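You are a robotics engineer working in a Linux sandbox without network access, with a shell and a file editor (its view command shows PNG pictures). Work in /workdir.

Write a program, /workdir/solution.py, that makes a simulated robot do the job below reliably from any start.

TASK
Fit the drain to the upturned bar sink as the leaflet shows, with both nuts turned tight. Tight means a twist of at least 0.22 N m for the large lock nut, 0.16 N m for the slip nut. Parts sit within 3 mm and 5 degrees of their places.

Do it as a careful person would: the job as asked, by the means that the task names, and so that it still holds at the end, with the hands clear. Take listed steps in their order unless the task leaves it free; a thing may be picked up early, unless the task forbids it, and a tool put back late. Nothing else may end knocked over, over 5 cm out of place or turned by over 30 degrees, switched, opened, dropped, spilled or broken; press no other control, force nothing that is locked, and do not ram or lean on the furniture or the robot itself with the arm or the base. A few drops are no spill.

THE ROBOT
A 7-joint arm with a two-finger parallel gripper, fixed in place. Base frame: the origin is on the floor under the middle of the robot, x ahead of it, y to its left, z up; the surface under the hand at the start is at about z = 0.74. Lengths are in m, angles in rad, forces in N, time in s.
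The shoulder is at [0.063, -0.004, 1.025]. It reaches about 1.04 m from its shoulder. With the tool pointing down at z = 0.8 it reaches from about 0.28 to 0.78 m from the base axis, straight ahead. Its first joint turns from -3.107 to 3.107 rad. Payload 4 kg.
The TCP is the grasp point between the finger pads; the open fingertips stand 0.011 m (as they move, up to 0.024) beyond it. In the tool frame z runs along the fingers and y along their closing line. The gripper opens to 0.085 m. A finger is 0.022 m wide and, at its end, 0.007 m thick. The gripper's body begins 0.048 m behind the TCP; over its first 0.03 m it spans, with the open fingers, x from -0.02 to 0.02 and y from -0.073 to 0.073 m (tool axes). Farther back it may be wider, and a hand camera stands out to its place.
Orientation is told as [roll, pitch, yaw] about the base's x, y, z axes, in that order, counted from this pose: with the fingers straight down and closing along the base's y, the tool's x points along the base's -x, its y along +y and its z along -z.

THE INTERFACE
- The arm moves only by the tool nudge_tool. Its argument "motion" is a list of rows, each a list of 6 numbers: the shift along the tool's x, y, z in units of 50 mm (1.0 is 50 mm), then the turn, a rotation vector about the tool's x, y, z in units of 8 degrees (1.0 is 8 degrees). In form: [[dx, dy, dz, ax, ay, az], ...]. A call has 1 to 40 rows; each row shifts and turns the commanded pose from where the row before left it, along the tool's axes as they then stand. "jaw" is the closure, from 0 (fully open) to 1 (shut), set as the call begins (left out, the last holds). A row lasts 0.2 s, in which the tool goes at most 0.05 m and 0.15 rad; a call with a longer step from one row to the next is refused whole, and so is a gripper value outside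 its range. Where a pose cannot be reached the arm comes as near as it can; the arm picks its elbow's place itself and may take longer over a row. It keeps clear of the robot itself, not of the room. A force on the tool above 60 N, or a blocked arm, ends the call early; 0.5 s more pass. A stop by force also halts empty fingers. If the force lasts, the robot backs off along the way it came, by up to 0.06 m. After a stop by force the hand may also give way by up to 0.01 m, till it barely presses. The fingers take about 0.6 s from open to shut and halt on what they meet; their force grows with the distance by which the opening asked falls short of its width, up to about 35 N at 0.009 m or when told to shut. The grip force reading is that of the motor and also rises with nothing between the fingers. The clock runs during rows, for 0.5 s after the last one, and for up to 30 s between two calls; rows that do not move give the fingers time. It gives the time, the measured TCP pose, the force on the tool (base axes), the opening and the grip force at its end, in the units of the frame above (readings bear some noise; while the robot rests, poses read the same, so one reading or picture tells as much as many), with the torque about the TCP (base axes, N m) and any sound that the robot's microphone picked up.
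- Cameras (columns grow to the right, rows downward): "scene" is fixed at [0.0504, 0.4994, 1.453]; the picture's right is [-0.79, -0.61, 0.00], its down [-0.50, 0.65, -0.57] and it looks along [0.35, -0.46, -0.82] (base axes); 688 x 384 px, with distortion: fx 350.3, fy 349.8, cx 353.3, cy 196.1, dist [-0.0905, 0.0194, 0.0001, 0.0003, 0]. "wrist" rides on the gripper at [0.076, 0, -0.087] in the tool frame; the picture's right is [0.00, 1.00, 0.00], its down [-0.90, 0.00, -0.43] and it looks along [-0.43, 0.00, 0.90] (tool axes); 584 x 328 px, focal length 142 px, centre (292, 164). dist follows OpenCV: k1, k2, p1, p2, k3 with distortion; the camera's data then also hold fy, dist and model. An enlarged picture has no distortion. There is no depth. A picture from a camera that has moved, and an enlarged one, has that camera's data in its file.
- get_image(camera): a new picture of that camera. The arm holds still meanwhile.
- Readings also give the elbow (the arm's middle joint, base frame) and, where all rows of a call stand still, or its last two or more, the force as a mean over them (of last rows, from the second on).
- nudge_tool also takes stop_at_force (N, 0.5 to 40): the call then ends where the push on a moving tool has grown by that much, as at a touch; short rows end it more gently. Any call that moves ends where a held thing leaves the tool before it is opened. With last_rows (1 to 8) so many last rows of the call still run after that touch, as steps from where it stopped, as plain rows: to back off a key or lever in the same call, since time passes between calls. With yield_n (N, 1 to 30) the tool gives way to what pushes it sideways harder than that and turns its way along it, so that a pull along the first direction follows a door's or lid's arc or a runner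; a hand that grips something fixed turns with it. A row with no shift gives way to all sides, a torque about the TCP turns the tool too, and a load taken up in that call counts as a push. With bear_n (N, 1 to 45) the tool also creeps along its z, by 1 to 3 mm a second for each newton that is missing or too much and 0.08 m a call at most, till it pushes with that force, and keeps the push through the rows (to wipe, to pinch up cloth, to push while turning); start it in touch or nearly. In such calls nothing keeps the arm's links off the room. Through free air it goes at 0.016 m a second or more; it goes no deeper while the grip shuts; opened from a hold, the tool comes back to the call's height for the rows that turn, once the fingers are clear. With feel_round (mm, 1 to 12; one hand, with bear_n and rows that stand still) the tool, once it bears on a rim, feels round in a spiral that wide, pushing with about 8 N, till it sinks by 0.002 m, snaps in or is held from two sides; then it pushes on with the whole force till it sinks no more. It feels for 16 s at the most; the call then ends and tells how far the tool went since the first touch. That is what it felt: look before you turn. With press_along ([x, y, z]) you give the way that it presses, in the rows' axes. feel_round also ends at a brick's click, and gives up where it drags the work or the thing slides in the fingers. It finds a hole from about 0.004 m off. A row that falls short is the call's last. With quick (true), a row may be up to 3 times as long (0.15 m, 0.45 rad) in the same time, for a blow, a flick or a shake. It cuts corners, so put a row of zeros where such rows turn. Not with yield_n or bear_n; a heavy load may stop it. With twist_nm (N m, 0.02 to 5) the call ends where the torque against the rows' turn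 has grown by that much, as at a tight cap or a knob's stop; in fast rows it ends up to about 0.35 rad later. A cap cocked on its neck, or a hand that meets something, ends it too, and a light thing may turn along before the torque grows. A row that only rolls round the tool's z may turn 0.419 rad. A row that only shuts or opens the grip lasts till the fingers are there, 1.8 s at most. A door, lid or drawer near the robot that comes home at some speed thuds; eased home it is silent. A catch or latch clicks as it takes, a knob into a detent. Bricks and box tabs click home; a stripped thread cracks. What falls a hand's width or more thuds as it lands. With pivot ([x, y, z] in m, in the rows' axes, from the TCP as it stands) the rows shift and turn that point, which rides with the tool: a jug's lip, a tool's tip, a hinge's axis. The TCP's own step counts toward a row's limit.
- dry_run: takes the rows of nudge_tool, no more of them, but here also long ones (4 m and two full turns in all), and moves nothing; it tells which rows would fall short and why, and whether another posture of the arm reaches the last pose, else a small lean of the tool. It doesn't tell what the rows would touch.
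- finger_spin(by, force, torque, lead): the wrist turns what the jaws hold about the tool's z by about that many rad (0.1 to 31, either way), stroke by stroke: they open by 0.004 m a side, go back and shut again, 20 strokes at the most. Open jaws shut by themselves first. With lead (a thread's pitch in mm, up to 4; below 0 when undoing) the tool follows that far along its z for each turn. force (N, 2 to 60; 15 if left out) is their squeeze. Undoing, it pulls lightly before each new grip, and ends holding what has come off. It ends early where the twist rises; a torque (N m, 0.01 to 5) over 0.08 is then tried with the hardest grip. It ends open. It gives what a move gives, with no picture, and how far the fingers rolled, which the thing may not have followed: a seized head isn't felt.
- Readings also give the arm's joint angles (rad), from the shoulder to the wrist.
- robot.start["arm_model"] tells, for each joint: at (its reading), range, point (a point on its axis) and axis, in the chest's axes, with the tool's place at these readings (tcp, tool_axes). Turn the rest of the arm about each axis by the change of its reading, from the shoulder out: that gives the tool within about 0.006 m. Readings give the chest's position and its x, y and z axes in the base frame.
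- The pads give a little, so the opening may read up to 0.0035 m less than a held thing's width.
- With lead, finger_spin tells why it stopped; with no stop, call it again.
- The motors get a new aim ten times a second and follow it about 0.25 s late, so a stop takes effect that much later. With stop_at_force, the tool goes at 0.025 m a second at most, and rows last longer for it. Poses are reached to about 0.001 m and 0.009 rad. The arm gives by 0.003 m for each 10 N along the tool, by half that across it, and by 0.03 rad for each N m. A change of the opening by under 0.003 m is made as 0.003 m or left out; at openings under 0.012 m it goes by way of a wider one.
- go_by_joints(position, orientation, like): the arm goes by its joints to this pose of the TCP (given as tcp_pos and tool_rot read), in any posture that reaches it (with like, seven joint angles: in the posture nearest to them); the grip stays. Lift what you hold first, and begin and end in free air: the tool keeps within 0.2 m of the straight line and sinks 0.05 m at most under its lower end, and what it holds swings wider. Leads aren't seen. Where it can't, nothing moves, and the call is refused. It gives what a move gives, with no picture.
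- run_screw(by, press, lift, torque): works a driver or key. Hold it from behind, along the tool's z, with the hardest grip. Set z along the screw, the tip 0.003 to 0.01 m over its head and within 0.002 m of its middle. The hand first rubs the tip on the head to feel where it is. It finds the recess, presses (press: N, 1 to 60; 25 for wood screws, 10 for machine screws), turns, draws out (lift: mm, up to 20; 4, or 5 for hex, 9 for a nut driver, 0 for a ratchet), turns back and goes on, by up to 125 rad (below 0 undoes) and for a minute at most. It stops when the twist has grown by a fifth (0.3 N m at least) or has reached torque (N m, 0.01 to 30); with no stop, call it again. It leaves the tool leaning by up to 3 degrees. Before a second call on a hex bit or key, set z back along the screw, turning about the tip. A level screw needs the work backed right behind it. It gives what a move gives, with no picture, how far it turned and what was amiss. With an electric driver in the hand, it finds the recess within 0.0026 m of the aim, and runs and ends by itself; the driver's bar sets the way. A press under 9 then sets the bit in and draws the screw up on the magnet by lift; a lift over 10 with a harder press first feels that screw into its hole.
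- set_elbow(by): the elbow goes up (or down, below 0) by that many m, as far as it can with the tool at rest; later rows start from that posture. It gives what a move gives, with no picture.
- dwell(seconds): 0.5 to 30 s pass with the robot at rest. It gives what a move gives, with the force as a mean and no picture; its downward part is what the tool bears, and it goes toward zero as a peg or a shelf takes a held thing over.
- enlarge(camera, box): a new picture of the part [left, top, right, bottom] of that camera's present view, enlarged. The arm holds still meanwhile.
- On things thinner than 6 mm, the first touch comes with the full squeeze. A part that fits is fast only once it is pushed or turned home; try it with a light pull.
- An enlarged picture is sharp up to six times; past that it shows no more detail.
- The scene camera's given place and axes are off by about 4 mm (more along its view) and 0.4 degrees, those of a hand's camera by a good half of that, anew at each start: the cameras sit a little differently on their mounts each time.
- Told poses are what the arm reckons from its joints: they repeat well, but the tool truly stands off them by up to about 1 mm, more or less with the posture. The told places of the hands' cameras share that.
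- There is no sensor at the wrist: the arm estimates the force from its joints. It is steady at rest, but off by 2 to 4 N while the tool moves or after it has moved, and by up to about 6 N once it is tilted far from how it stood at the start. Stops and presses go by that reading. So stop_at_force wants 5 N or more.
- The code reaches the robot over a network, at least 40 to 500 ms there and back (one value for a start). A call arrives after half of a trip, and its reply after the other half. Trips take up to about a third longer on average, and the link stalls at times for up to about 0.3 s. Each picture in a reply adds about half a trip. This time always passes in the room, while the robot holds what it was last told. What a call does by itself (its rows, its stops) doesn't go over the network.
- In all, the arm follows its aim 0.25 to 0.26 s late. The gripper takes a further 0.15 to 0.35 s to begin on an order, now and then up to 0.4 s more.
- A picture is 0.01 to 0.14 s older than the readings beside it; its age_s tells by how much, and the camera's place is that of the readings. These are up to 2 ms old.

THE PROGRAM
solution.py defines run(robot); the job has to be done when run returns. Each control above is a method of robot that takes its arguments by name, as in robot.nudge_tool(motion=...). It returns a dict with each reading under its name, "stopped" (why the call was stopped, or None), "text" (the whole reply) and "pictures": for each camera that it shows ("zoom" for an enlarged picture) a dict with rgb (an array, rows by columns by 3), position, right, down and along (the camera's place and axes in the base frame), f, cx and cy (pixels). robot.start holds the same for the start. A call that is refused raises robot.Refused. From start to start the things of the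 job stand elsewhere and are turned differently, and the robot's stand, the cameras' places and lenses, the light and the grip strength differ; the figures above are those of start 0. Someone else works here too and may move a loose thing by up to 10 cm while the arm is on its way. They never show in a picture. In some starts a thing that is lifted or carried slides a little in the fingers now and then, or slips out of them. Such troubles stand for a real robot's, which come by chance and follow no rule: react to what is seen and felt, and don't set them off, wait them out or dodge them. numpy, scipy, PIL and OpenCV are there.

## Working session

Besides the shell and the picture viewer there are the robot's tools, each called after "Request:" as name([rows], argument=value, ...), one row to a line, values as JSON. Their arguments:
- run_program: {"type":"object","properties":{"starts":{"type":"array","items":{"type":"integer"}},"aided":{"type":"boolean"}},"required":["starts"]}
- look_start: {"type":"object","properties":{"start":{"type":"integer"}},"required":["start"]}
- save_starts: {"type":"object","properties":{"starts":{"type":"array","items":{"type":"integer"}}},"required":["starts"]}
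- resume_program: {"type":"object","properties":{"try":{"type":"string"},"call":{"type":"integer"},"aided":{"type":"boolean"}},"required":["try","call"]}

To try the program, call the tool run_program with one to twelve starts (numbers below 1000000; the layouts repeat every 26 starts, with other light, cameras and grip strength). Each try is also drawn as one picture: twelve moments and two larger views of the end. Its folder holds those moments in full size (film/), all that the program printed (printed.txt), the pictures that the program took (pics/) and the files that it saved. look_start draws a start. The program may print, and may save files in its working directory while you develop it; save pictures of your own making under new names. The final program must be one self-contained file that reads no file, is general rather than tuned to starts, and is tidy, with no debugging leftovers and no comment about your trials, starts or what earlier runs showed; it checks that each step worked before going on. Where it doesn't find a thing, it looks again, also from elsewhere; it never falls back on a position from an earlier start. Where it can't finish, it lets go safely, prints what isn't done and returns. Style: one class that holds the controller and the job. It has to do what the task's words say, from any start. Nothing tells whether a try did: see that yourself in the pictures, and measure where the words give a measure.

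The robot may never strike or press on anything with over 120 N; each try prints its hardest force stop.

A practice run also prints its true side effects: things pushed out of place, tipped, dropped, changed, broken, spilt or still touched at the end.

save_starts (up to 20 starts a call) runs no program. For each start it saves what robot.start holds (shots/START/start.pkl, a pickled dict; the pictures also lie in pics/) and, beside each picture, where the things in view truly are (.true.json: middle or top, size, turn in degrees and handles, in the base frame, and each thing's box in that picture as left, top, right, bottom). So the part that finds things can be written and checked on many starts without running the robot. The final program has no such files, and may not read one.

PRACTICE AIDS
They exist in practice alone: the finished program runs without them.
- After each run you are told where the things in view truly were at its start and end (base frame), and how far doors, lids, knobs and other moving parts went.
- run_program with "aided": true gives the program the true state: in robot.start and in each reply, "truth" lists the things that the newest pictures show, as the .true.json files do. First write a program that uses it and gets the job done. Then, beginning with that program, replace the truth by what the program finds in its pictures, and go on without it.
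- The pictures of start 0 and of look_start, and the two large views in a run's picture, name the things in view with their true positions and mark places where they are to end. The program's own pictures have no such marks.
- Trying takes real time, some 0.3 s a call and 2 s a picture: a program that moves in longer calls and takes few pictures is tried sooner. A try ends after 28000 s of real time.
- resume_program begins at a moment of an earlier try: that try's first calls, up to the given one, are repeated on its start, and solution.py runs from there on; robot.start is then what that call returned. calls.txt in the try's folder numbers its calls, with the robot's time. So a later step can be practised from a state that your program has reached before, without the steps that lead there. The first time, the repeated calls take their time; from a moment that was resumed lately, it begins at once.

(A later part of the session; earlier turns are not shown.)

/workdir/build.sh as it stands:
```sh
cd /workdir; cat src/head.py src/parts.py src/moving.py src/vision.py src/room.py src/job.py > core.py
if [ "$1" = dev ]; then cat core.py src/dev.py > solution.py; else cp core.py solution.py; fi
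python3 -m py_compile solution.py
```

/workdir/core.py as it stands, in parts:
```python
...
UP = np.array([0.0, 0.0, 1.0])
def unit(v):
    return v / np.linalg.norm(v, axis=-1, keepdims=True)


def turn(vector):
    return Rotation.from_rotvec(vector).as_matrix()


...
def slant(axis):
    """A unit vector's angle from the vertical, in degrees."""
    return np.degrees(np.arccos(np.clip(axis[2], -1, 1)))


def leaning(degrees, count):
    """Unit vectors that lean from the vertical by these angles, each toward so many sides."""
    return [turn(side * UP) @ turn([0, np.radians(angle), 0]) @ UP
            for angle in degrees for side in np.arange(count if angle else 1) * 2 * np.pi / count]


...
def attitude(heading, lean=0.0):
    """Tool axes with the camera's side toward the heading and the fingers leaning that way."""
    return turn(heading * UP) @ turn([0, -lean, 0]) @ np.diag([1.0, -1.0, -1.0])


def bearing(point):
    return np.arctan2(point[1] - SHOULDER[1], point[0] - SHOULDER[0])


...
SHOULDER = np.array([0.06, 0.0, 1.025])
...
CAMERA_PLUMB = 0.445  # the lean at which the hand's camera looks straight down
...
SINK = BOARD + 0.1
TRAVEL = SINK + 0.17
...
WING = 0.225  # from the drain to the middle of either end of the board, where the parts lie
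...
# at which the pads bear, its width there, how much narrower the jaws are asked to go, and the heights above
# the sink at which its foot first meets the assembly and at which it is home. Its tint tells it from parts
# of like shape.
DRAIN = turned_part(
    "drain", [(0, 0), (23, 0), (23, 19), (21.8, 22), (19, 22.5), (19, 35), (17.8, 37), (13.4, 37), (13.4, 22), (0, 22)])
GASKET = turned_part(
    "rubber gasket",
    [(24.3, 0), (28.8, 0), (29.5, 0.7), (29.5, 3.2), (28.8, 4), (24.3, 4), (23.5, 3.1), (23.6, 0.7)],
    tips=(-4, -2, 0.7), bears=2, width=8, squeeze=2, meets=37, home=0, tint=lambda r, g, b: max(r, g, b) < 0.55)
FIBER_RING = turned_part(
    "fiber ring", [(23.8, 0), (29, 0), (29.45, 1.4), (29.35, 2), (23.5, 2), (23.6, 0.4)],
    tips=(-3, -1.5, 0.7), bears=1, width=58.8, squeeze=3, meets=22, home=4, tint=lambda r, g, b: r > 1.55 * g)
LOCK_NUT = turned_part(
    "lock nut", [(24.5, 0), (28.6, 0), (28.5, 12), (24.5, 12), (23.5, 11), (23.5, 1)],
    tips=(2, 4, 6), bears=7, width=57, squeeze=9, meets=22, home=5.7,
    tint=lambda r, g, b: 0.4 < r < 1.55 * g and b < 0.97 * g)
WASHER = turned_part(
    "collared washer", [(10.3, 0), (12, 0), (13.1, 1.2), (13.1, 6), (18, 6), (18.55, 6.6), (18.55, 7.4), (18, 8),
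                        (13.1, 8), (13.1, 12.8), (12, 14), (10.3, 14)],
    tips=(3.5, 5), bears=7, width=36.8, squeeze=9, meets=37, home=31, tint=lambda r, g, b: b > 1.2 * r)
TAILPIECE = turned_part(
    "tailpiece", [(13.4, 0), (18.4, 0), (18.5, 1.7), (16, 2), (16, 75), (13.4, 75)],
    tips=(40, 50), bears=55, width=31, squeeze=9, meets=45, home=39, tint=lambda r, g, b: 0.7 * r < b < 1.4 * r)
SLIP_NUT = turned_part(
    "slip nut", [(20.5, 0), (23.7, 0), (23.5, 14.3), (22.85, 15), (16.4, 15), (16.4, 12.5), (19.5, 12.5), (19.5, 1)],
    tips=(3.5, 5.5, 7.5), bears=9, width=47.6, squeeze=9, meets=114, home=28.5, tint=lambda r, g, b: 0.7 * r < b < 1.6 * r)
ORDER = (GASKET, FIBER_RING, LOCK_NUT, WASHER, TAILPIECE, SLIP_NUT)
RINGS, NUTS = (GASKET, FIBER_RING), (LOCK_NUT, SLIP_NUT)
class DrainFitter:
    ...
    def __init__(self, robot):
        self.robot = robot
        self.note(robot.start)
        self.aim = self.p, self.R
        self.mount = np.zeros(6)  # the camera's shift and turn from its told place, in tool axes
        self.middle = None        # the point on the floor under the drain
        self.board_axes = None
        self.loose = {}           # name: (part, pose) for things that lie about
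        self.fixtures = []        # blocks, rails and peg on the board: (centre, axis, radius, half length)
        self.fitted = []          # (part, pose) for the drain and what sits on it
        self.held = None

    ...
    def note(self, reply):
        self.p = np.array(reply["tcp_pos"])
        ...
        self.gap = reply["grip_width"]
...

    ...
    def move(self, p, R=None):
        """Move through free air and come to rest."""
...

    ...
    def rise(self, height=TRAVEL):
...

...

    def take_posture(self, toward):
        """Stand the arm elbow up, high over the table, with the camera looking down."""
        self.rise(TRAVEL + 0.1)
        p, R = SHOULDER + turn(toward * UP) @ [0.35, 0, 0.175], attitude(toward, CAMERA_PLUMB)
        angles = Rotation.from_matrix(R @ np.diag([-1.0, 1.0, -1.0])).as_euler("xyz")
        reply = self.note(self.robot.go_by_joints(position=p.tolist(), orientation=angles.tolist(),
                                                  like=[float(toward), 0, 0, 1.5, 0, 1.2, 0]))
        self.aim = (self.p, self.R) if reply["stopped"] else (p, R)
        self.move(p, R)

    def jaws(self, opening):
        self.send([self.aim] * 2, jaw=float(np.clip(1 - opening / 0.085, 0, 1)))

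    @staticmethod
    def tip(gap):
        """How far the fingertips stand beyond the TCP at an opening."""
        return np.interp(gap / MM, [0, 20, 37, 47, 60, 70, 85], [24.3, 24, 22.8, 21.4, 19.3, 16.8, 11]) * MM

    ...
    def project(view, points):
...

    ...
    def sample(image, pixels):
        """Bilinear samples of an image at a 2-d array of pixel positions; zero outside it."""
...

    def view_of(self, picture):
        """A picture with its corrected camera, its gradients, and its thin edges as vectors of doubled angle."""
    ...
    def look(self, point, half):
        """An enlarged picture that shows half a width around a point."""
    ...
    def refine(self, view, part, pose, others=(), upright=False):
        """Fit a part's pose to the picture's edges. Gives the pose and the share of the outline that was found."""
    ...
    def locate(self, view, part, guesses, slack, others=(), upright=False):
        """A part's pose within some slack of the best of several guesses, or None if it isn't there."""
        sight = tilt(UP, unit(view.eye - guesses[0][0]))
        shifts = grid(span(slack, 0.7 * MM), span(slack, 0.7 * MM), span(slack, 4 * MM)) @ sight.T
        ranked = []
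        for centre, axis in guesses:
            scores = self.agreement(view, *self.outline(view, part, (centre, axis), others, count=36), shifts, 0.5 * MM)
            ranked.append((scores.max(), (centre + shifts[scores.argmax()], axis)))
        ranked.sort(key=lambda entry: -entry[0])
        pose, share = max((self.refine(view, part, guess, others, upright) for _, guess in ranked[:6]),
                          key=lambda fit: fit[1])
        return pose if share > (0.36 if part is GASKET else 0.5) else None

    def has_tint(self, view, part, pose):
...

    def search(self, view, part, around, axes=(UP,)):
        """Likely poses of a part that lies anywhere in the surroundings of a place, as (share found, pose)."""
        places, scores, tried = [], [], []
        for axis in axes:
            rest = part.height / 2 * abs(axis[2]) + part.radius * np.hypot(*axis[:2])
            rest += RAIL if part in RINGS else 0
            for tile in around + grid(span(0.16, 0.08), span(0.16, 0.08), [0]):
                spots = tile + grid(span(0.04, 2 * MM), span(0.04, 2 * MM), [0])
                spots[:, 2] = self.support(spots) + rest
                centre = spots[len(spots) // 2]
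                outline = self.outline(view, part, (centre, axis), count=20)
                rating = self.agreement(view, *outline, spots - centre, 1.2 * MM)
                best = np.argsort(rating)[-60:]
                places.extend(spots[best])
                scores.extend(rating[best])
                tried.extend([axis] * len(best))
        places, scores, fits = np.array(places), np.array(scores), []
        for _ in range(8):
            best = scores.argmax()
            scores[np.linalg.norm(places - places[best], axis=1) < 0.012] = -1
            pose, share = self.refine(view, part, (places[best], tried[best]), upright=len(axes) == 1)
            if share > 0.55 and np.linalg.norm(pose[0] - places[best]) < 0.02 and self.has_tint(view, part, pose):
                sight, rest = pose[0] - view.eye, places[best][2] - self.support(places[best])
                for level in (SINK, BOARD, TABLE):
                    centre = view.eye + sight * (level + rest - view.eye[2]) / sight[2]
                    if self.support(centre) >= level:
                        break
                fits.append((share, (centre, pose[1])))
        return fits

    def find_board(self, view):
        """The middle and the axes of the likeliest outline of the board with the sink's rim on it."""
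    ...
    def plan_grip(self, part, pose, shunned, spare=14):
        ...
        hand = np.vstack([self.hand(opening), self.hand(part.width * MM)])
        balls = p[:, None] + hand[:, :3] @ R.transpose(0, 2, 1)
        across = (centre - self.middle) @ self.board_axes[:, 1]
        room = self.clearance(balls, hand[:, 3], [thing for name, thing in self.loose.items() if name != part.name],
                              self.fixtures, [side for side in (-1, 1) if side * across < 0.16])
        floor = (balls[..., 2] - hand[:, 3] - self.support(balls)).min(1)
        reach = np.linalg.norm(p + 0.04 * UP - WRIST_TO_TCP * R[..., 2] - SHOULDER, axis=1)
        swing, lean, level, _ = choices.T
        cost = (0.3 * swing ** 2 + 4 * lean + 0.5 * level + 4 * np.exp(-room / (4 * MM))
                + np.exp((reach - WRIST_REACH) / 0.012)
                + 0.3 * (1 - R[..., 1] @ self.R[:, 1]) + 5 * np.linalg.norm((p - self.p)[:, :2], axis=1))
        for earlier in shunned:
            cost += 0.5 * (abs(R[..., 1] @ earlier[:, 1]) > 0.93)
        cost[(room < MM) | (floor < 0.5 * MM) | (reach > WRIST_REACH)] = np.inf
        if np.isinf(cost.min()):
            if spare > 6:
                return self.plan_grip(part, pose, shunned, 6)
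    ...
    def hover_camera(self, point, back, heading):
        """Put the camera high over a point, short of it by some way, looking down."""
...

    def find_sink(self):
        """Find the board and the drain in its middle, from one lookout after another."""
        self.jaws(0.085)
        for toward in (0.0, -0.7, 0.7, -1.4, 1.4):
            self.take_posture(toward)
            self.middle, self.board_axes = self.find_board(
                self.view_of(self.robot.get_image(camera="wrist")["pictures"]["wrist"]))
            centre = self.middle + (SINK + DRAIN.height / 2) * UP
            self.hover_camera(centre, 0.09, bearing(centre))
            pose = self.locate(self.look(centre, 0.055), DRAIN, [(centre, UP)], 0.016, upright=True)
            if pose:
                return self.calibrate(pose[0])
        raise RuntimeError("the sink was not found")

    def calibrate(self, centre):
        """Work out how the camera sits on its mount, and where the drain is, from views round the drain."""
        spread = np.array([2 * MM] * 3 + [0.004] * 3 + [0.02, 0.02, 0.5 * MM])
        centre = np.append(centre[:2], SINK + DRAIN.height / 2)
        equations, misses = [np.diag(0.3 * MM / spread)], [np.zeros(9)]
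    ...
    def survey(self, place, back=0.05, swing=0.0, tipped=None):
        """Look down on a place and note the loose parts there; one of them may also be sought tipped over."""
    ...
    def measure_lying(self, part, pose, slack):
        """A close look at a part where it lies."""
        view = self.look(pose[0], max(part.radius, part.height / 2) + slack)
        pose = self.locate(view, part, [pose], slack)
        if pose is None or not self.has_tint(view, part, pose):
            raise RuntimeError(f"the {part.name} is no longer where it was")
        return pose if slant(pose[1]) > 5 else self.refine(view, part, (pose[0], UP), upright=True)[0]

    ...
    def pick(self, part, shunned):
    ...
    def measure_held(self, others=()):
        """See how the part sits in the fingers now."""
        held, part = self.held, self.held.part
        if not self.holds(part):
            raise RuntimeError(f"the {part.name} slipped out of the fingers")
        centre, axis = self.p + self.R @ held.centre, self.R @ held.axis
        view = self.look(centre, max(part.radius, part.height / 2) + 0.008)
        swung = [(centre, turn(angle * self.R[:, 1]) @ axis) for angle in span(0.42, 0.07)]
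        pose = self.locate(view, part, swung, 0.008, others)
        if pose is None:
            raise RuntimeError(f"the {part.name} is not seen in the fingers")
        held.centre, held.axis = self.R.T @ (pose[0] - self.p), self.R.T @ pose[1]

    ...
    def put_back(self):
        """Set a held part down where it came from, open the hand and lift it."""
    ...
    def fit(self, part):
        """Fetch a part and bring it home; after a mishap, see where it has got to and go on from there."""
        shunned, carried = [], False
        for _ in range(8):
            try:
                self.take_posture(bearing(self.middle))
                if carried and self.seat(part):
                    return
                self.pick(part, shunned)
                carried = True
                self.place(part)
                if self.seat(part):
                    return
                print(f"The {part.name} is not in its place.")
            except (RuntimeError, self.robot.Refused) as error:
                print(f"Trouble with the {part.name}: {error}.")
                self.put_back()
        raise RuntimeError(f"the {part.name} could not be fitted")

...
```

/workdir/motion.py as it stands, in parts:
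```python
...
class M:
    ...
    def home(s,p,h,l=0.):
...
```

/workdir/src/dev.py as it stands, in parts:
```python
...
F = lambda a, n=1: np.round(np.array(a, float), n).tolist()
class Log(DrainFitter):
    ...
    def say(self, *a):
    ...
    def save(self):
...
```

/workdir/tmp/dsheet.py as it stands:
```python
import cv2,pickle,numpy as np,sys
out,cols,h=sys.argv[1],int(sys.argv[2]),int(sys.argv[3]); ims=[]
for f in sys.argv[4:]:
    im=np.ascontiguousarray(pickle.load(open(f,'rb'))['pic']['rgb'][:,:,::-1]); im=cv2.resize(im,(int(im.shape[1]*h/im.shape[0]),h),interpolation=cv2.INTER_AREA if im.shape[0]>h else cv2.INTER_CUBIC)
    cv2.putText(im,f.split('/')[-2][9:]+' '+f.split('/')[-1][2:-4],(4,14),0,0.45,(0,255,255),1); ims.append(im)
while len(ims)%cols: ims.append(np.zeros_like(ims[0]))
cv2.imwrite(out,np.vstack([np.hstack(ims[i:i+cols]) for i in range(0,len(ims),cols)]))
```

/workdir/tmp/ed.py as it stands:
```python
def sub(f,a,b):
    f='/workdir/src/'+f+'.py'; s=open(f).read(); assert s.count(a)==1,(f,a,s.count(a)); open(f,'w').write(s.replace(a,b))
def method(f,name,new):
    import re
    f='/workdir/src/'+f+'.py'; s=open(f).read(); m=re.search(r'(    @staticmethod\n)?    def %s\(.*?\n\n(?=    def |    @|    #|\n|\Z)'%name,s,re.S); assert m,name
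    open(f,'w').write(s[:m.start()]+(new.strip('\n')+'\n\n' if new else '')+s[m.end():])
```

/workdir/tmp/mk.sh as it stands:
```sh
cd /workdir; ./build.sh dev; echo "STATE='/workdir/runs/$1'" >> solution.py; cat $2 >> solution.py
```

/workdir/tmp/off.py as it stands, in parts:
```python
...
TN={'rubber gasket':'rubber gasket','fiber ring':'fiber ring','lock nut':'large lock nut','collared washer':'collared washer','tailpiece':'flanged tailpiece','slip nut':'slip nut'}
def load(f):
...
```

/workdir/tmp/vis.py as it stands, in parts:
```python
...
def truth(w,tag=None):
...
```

Request:
resume_program(try="runs/032_start85", call=56, aided=true)

```text
start 85: the program ran to its end; ended at 116 s after 3 calls; force stops 0; side effects: none; picture: runs/033_start85/film.png
truly, at the start (base frame, m): rubber gasket middle [0.515, 0.015, 0.764], turned -90.0 degrees; fiber ring middle [0.605, 0.015, 0.763], turned -90.0 degrees; collared washer middle [0.505, -0.368, 0.761], turned -153.0 degrees; flanged tailpiece middle [0.66, -0.42, 0.791], turned -103.0 degrees; large lock nut middle [0.695, 0.015, 0.76], turned -90.0 degrees; slip nut middle [0.589, -0.389, 0.761], turned 158.0 degrees
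truly, at the end (base frame, m): rubber gasket middle [0.604, -0.2, 0.856], turned -111.0 degrees; fiber ring middle [0.605, 0.015, 0.763], turned -90.0 degrees; collared washer middle [0.505, -0.368, 0.761], turned -153.0 degrees; flanged tailpiece middle [0.66, -0.42, 0.791], turned -103.0 degrees; large lock nut middle [0.695, 0.015, 0.76], turned -90.0 degrees; slip nut middle [0.589, -0.389, 0.761], turned 158.0 degrees; upturned bar sink middle [0.605, -0.2, 0.822], turned -90.0 degrees
{'tcp_pos': [0.6042, -0.201, 1.1245], 'tool_rot': [0.0, 0.002, 2.791]} [('joint angles', [-0.354, 0.728, 0.007, 0.536, -0.005, 1.876, 0.007]), ('elbow', [0.321, -0.1018, 1.3389]), ("joints allow a turn about the tool's z of", [3.142, -3.142])]
direct refused it found no way there; nothing moved
time: 115.3
tcp_pos: [0.3888, -0.1208, 1.2]
tool_rot: [-0.002, 0.443, 2.785]
force: [1.1, -0.8, -2.4]
moment: [0.25, 0.04, -0.09]
grip_width: 0.0216
finger_force: 0.1
joint angles: [-0.253, -0.227, 0.072, 1.655, 0.028, 1.269, -0.03]
elbow: [-0.033, 0.0181, 1.4349]
joints allow a turn about the tool's z of: [0.524, -4.189]
chest position: [-0.0001, -0.0001, 1.0247]
chest axes: [[1.0, 0.0, 0.0], [0.0, 1.0, 0.0], [0.0, 0.0, 1.0]]
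there time: 116.4
tcp_pos: [0.3881, -0.1211, 1.1999]
tool_rot: [-0.002, 0.443, 2.785]
force: [0.2, -1.0, -1.3]
moment: [0.21, 0.1, -0.04]
grip_width: 0.0216
finger_force: 0.0
joint angles: [-0.353, -0.227, 0.005, 1.655, -0.002, 1.271, 0.002]
elbow: [-0.0299, 0.0269, 1.4351]
chest position: [-0.0001, -0.0001, 1.0247]
chest axes: [[1.0, 0.0, 0.0], [0.0, 1.0, 0.0], [0.0, 0.0, 1.0]]
```

```bash
cd /workdir; ls runs/032_start83/v_01* runs/032_start83/v_18* runs/032_start83/v_20*;  python3 tmp/dsheet.py tmp/a.png 3 400 runs/032_start83/v_019.pkl runs/032_start83/v_183.pkl runs/032_start83/v_189.pkl runs/032_start83/v_193.pkl runs/032_start83/v_201.pkl runs/032_start83/v_205.pkl
cat > tmp/t.py <<'EOF'
from off import *
for n in (19,183,189,201):
    o,w=load('runs/032_start83/v_%03d.pkl'%n); t=np.array([0.577,0.358,0.761])
    sh=[]; ref=o.refine
    def spy(*a,**k):
        r=ref(*a,**k); sh.append((round(r[1],2),np.round((r[0][0]-t)*1e3).tolist())); return r
    o.refine=spy
    place=o.middle+WING*o.board_axes[:,0]*np.sign((t-o.middle)@o.board_axes[:,0])
    r=o.search(w,WASHER,place); print(n,len(r),sh); del o.refine
    pose,s=o.refine(w,WASHER,(t,UP),upright=True); centre,axis=pose
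    ring = np.array(leaning([90], 24)); face = o.sample(w.rgb, o.project(w, centre + WASHER.height / 2 * axis + WASHER.face * ring[None]))
    print('  truth',s,(np.median(face[0], 0) + 1) / np.median(w.rgb), 'angle',slant(unit(w.eye-t)))
EOF
python3 tmp/t.py
```

```text
runs/032_start83/v_011.pkl
runs/032_start83/v_013.pkl
runs/032_start83/v_015.pkl
runs/032_start83/v_019.pkl
runs/032_start83/v_183.pkl
runs/032_start83/v_186.pkl
runs/032_start83/v_189.pkl
runs/032_start83/v_201.pkl
runs/032_start83/v_205.pkl
19 0 [(np.float64(0.53), [-1.0, -0.0, 1.0]), (np.float64(0.32), [-10.0, -86.0, 1.0]), (np.float64(0.36), [-22.0, -43.0, 11.0]), (np.float64(0.39), [87.0, 25.0, 19.0]), (np.float64(0.29), [94.0, 38.0, -19.0]), (np.float64(0.27), [-18.0, -93.0, 24.0]), (np.float64(0.19), [166.0, -154.0, 0.0]), (np.float64(0.22), [90.0, 13.0, 13.0])]
  truth 0.5256514622873544 [0.5793308 0.8830734 1.2884384] angle 9.047002534522015
183 0 [(np.float64(0.31), [78.0, -184.0, 37.0]), (np.float64(0.27), [96.0, -157.0, 0.0]), (0.0, [69.0, -233.0, 100.0]), (np.float64(0.14), [-46.0, -218.0, -11.0]), (np.float64(0.17), [25.0, -218.0, 78.0]), (np.float64(0.1), [-47.0, -200.0, -15.0]), (np.float64(0.12), [-5.0, -226.0, 100.0]), (np.float64(0.1), [20.0, -134.0, -29.0])]
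  truth 0.0 [0.00631947 0.00631947 0.00631947] angle 50.77109544694873
189 0 [(np.float64(0.54), [-1.0, -1.0, 2.0]), (np.float64(0.35), [-26.0, -93.0, -13.0]), (np.float64(0.34), [-25.0, -44.0, -11.0]), (np.float64(0.35), [94.0, 22.0, 24.0]), (np.float64(0.28), [91.0, 32.0, 2.0]), (np.float64(0.19), [172.0, -159.0, -5.0]), (np.float64(0.23), [-132.0, -94.0, -7.0]), (np.float64(0.16), [188.0, -180.0, -38.0])]
  truth 0.5437833973472619 [0.5865064 0.9277363 1.3668337] angle 10.767820979332202
201 1 [(np.float64(0.56), [-2.0, -0.0, 0.0]), (np.float64(0.36), [1.0, -101.0, -16.0]), (np.float64(0.39), [-21.0, -46.0, -28.0]), (np.float64(0.3), [92.0, 25.0, 4.0]), (np.float64(0.33), [-11.0, -86.0, -6.0]), (np.float64(0.29), [104.0, 32.0, -17.0]), (np.float64(0.18), [106.0, -186.0, 88.0]), (np.float64(0.24), [30.0, 149.0, -25.0])]
  truth 0.5551509513503319 [0.7116473  0.98722804 1.3905251 ] angle 7.766102173185374
```

View /workdir/tmp/a.png

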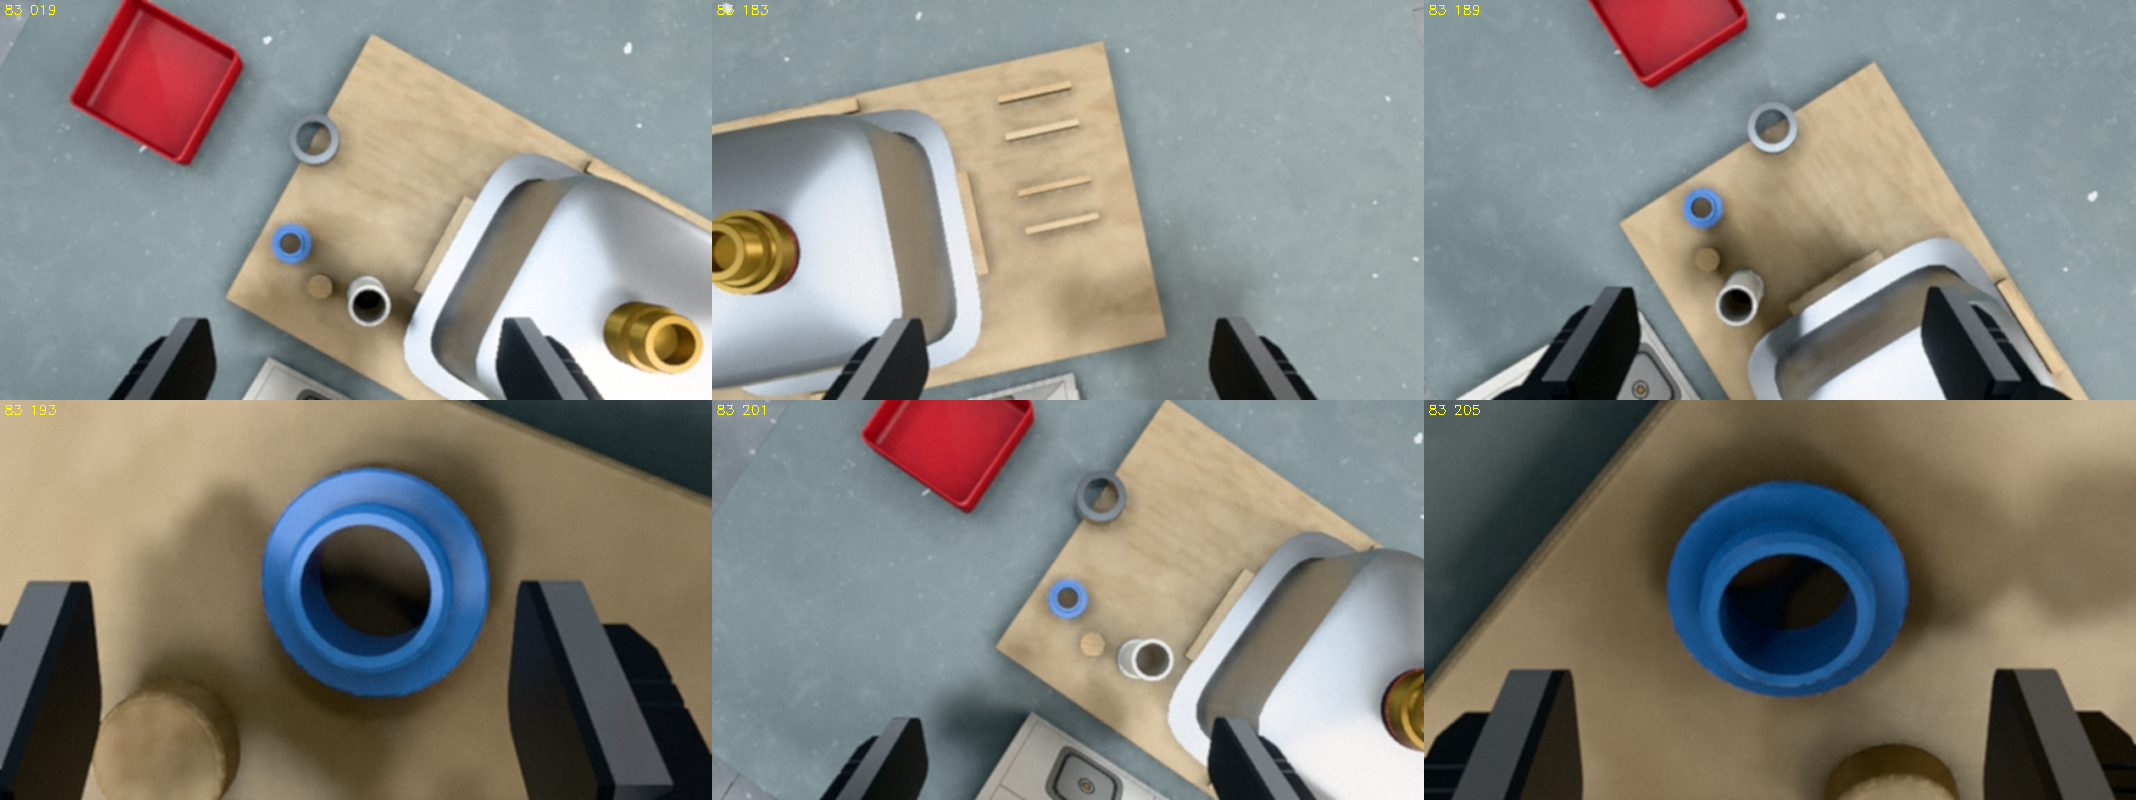

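```bash
cd /workdir; cat > tmp/surv.py <<'EOF'
from off import *
import multiprocessing as mp, re
from collections import defaultdict
def job(a):
    run,n=a
    o,w=load('%s/v_%03d.pkl'%(run,n)); out=[]
    along=o.board_axes[:,0]
    place=min((o.middle+s*WING*along for s in(-1,1)),key=lambda q:np.linalg.norm((q-w.eye)[:2]))
    for part in ORDER:
        sh=[]; ref=o.refine
        def spy(v,p,g,**k):
            r=ref(v,p,g,**k); sh.append((r,g)); return r
        o.refine=spy; o.search(w,part,place); del o.refine
        t=np.array(w.truth[TN[part.name]]['centre']) if TN[part.name] in w.truth else None
        near=t is not None and abs(t-place)[:2].max()<0.17
        best=0
        for (pose,s),g in sh:
            if s==0 or np.linalg.norm(pose[0]-g[0])>0.02 or not o.has_tint(w,part,pose): continue
            if t is not None and np.linalg.norm((pose[0]-t)[:2])<0.008: best=max(best,s)
            else:
                on=[k for k,v in w.truth.items() if np.linalg.norm((np.array(v['centre'])-pose[0])[:2])<0.02]
                out.append((part.name,'other' if on else 'none',round(s,2),run[5:],n))
        if near: out.append((part.name,'true',round(best,2),run[5:],n))
    return out
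jobs=[]
for run in sorted(glob.glob('runs/026_*')+glob.glob('runs/032_*')):
    ns=[int(l.split()[0]) for l in open(run+'/log.txt') if ' survey ' in l][:2]
    jobs+=[(run,n) for n in ns]
cv2.setNumThreads(1)
with mp.Pool(2) as p: R=sum(p.map(job,jobs),[])
S=defaultdict(list)
for r in R: S[r[:2]].append(r[2:])
for k in sorted(S): v=sorted(S[k],reverse=k[1]!='true'); print(k,len(v),[float(x[0]) for x in v[:8]],v[0][1:])
EOF
time python3 tmp/surv.py
```

```text
('collared washer', 'true') 24 [0.53, 0.56, 0.57, 0.57, 0.59, 0.6, 0.61, 0.61] ('032_start83', 19)
('fiber ring', 'none') 3 [0.19, 0.15, 0.15] ('032_start84', 22)
('fiber ring', 'true') 24 [0.76, 0.77, 0.77, 0.77, 0.78, 0.79, 0.79, 0.79] ('032_start83', 22)
('lock nut', 'none') 82 [0.3, 0.26, 0.26, 0.25, 0.25, 0.25, 0.25, 0.25] ('032_start85', 18)
('lock nut', 'other') 156 [0.65, 0.65, 0.64, 0.64, 0.59, 0.53, 0.52, 0.52] ('032_start92', 18)
('lock nut', 'true') 24 [0.73, 0.74, 0.74, 0.75, 0.77, 0.77, 0.78, 0.78] ('026_start54', 22)
('rubber gasket', 'true') 24 [0.68, 0.68, 0.69, 0.69, 0.69, 0.7, 0.73, 0.74] ('026_start54', 22)
('slip nut', 'none') 97 [0.38, 0.38, 0.37, 0.37, 0.37, 0.36, 0.36, 0.36] ('026_start66', 21)
('slip nut', 'other') 76 [0.56, 0.55, 0.53, 0.52, 0.51, 0.5, 0.5, 0.5] ('032_start98', 19)
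('slip nut', 'true') 24 [0.36, 0.43, 0.45, 0.54, 0.62, 0.71, 0.74, 0.76] ('032_start85', 18)
('tailpiece', 'none') 88 [0.44, 0.4, 0.38, 0.36, 0.36, 0.34, 0.34, 0.33] ('032_start98', 22)
('tailpiece', 'other') 60 [0.45, 0.45, 0.39, 0.38, 0.38, 0.37, 0.36, 0.35] ('032_start92', 21)
('tailpiece', 'true') 24 [0.63, 0.66, 0.66, 0.66, 0.67, 0.68, 0.71, 0.71] ('032_start83', 19)
real	1m38.478s
user	2m40.297s
sys	0m29.988s
```

```bash
cd /workdir; sed -i "s/^for k in sorted(S): v=.*/for k in sorted(S): v=sorted(S[k],reverse=k[1]!='true'); print(k,len(v),[(float(x[0]),x[1][9:],x[2]) for x in v[:6]])/" tmp/surv.py; python3 tmp/surv.py | grep "nut', '\(other\|true\)"; grep -h survey runs/032_start92/log.txt runs/032_start85/log.txt | cut -c1-200;  python3 tmp/dsheet.py tmp/a.png 2 500 runs/032_start92/v_018.pkl runs/032_start85/v_018.pkl runs/032_start98/v_019.pkl runs/032_start92/v_021.pkl
```

```text
('lock nut', 'other') 156 [(0.65, '92', 18), (0.65, '66', 18), (0.64, '91', 19), (0.64, '53', 18), (0.59, '102', 21), (0.53, '60', 19)]
('lock nut', 'true') 24 [(0.73, '54', 22), (0.74, '61', 22), (0.74, '68', 19), (0.75, '96', 18), (0.77, '62', 21), (0.77, '83', 22)]
('slip nut', 'other') 76 [(0.56, '98', 19), (0.55, '96', 18), (0.53, '85', 21), (0.52, '90', 21), (0.51, '101', 19), (0.5, '83', 22)]
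('slip nut', 'true') 24 [(0.36, '85', 18), (0.43, '92', 21), (0.45, '66', 21), (0.54, '56', 18), (0.62, '84', 22), (0.71, '96', 21)]
 18    50 survey {'fiber': [606.0, -84.0, 763.0], 'lock ': [727.0, -115.0, 760.0], 'rubbe': [516.0, -85.0, 764.0]}
 21    58 survey {'tailp': [681.0, -472.0, 792.0], 'colla': [603.0, -462.0, 761.0]}
 27    71 survey {'fiber': [606.0, -85.0, 763.0], 'rubbe': [516.0, -85.0, 764.0]}
 61   131 survey {'lock ': [727.0, -115.0, 760.0], 'fiber': [606.0, -85.0, 763.0]}
 96   194 survey {'lock ': [727.0, -116.0, 760.0]}
170   379 survey {'tailp': [681.0, -472.0, 792.0], 'colla': [603.0, -463.0, 761.0]}
205   440 survey {'tailp': [681.0, -472.0, 792.0]}
240   501 survey {}
243   505 survey {'slip ': [632.0, -600.0, 757.0]}
 18    47 survey {'tailp': [660.0, -421.0, 792.0], 'colla': [506.0, -368.0, 761.0]}
 21    55 survey {'lock ': [696.0, 14.0, 760.0], 'rubbe': [515.0, 15.0, 764.0], 'fiber': [606.0, 15.0, 763.0]}
 27    67 survey {'fiber': [606.0, 15.0, 763.0], 'rubbe': [515.0, 15.0, 764.0]}
```

View /workdir/tmp/a.png

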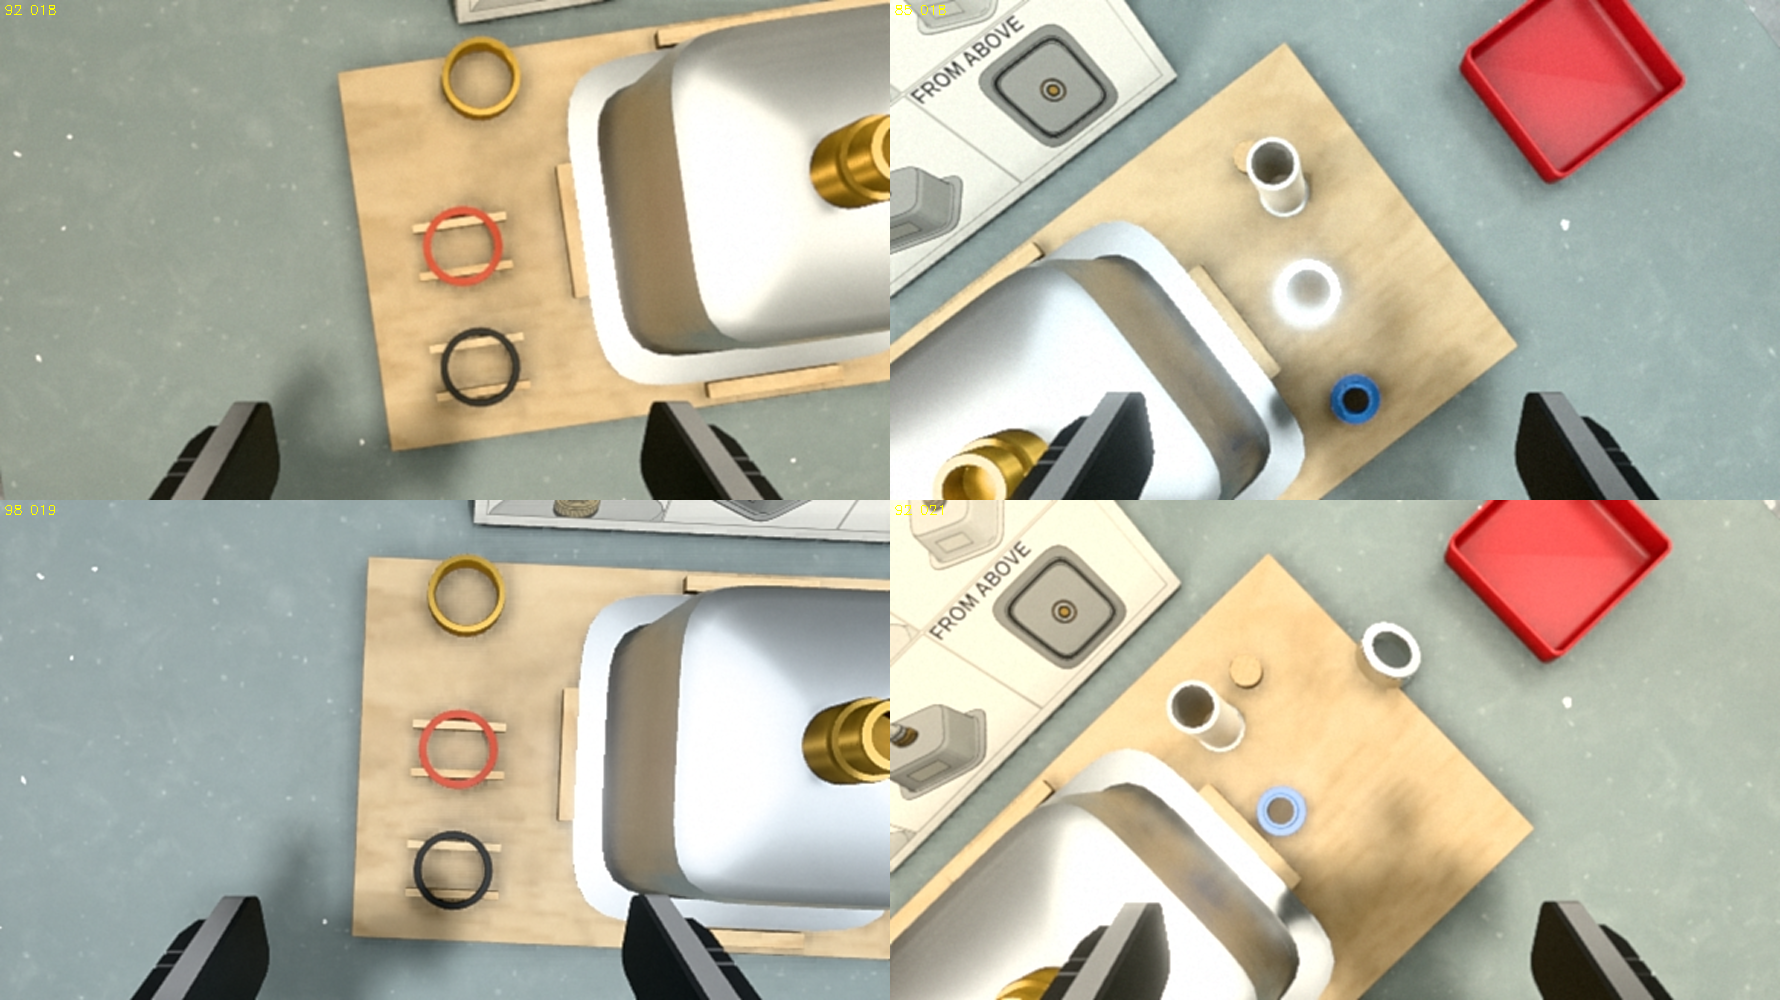

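```bash
cd /workdir; cat > tmp/e.py <<'EOF'
from ed import *
method('moving','take_posture','''
    def take_posture(self, toward):
        """Stand the arm elbow up, high over the table, with the camera looking down."""
        self.rise(TRAVEL + 0.1)
        p, R = SHOULDER + turn(toward * UP) @ [0.35, 0, 0.175], attitude(toward, CAMERA_PLUMB)
        angles = Rotation.from_matrix(R @ np.diag([-1.0, 1.0, -1.0])).as_euler("xyz")
        for _ in range(2):
            try:
                reply = self.note(self.robot.go_by_joints(position=p.tolist(), orientation=angles.tolist(),
                                                          like=[float(toward), 0, 0, 1.5, 0, 1.2, 0]))
            except self.robot.Refused:  # no way by the joints from here: go by rows, and try from there
                self.move(p, R)
            else:
                self.aim = (self.p, self.R) if reply["stopped"] else (p, R)
                return self.move(p, R)
''')
sub('vision','share > (0.36 if part is GASKET else 0.5)','share > part.least')
sub('vision','if share > 0.55 and np.linalg.norm(pose[0] - places[best]) < 0.02 and self.has_tint(view, part, pose):','if share > part.least and np.linalg.norm(pose[0] - places[best]) < 0.02 and self.has_tint(view, part, pose):')
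sub('parts','''(13.4, 22), (0, 22)])''','''(13.4, 22), (0, 22)],
    least=0.5)''')
sub('parts','meets=37, home=0, tint','meets=37, home=0,\n    least=0.36, tint')
sub('parts','meets=22, home=4, tint','meets=22, home=4,\n    least=0.45, tint')
sub('parts','home=5.7,\n    tint','home=5.7,\n    least=0.52, tint')
sub('parts','home=31, tint','home=31,\n    least=0.45, tint')
sub('parts','home=39, tint','home=39,\n    least=0.5, tint')
sub('parts','home=28.5, tint','home=28.5,\n    least=0.52, tint')
sub('parts','''and at which it is home. Its tint tells it from parts
# of like shape.''','''and at which it is home. To count as seen, it has to
# show at least a share of its outline, and the tint that tells it from parts of like shape.''')
sub('room','0.5 * level','level')
sub('job','self.locate(view, part, [pose], slack)','self.locate(view, part, [pose, (pose[0], UP)], slack)')
sub('job','''        if pose is None:
            raise RuntimeError(f"the {part.name} is not seen in the fingers")''','''        if pose is None or (pose[0] - self.p) @ self.R[:, 2] > self.tip(self.gap) + part.height / 2:
            raise RuntimeError(f"the {part.name} is not seen in the fingers")''')
method('job','find_sink','''
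    def find_sink(self):
        """Find the board and the drain in its middle, from one lookout after another."""
        self.jaws(0.085)
        for toward in (0.0, -0.7, 0.7, -1.4, 1.4):
            try:
                self.take_posture(toward)
                self.middle, self.board_axes = self.find_board(
                    self.view_of(self.robot.get_image(camera="wrist")["pictures"]["wrist"]))
                centre = self.middle + (SINK + DRAIN.height / 2) * UP
                self.hover_camera(centre, 0.09, bearing(centre))
                pose = self.locate(self.look(centre, 0.055), DRAIN, [(centre, UP)], 0.016, upright=True)
                if pose:
                    return self.calibrate(pose[0])
            except self.mishaps as error:
                print(f"Trouble in looking for the sink: {error}.")
        raise RuntimeError("the sink was not found")
''')
sub('moving','        self.robot = robot\n','        self.robot = robot\n        self.mishaps = RuntimeError, robot.Refused\n')
sub('job','''            except (RuntimeError, self.robot.Refused) as error:
                print(f"Trouble with''','''            except self.mishaps as error:
                print(f"Trouble with''')
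sub('job','except (RuntimeError, self.robot.Refused) as error:','except self.mishaps as error:')
EOF
python3 tmp/e.py; cat > tmp/drop1.py <<'EOF'

def run(robot):
    o = Log(robot); o.find_sink()
    for side in (-1, 1):
        o.survey(o.middle + side * WING * o.board_axes[:, 0])
    for part in (SLIP_NUT, WASHER, LOCK_NUT, FIBER_RING, TAILPIECE):
        for h in (0.1, 0.17, 0.24):
            try:
                o.take_posture(bearing(o.middle)); o.save()
                o.pick(part, [])
                g = o.held.grip
                o.move(g.p + h * UP)
                o.held = None
                o.jaws(o.gap + 0.004)
                robot.dwell(seconds=2); o.calls += 1
                o.survey(g.p)
                t = [v for k, v in o.truth.items() if part.name in k][0]
                o.say('DROPPED', part.name, h, 'from', F(g.p * 1e3, 0), t)
            except o.mishaps as e:
                o.say('FAILED', part.name, e); o.put_back(); break
    o.save()
EOF
tmp/mk.sh none tmp/drop1.py
```

```text
Traceback (most recent call last):
  File "/workdir/tmp/e.py", line 54, in <module>
    sub('moving','        self.robot = robot\n','        self.robot = robot\n        self.mishaps = RuntimeError, robot.Refused\n')
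    ~~~^^^^^^^^^^^^^^^^^^^^^^^^^^^^^^^^^^^^^^^^^^^^^^^^^^^^^^^^^^^^^^^^^^^^^^^^^^^^^^^^^^^^^^^^^^^^^^^^^^^^^^^^^^^^^^^^^^^^^^^^^^^^
  File "/workdir/tmp/ed.py", line 2, in sub
    f='/workdir/src/'+f+'.py'; s=open(f).read(); assert s.count(a)==1,(f,a,s.count(a)); open(f,'w').write(s.replace(a,b))
                                                        ^^^^^^^^^^^^^
AssertionError: ('/workdir/src/moving.py', '        self.robot = robot\n', 0)
```

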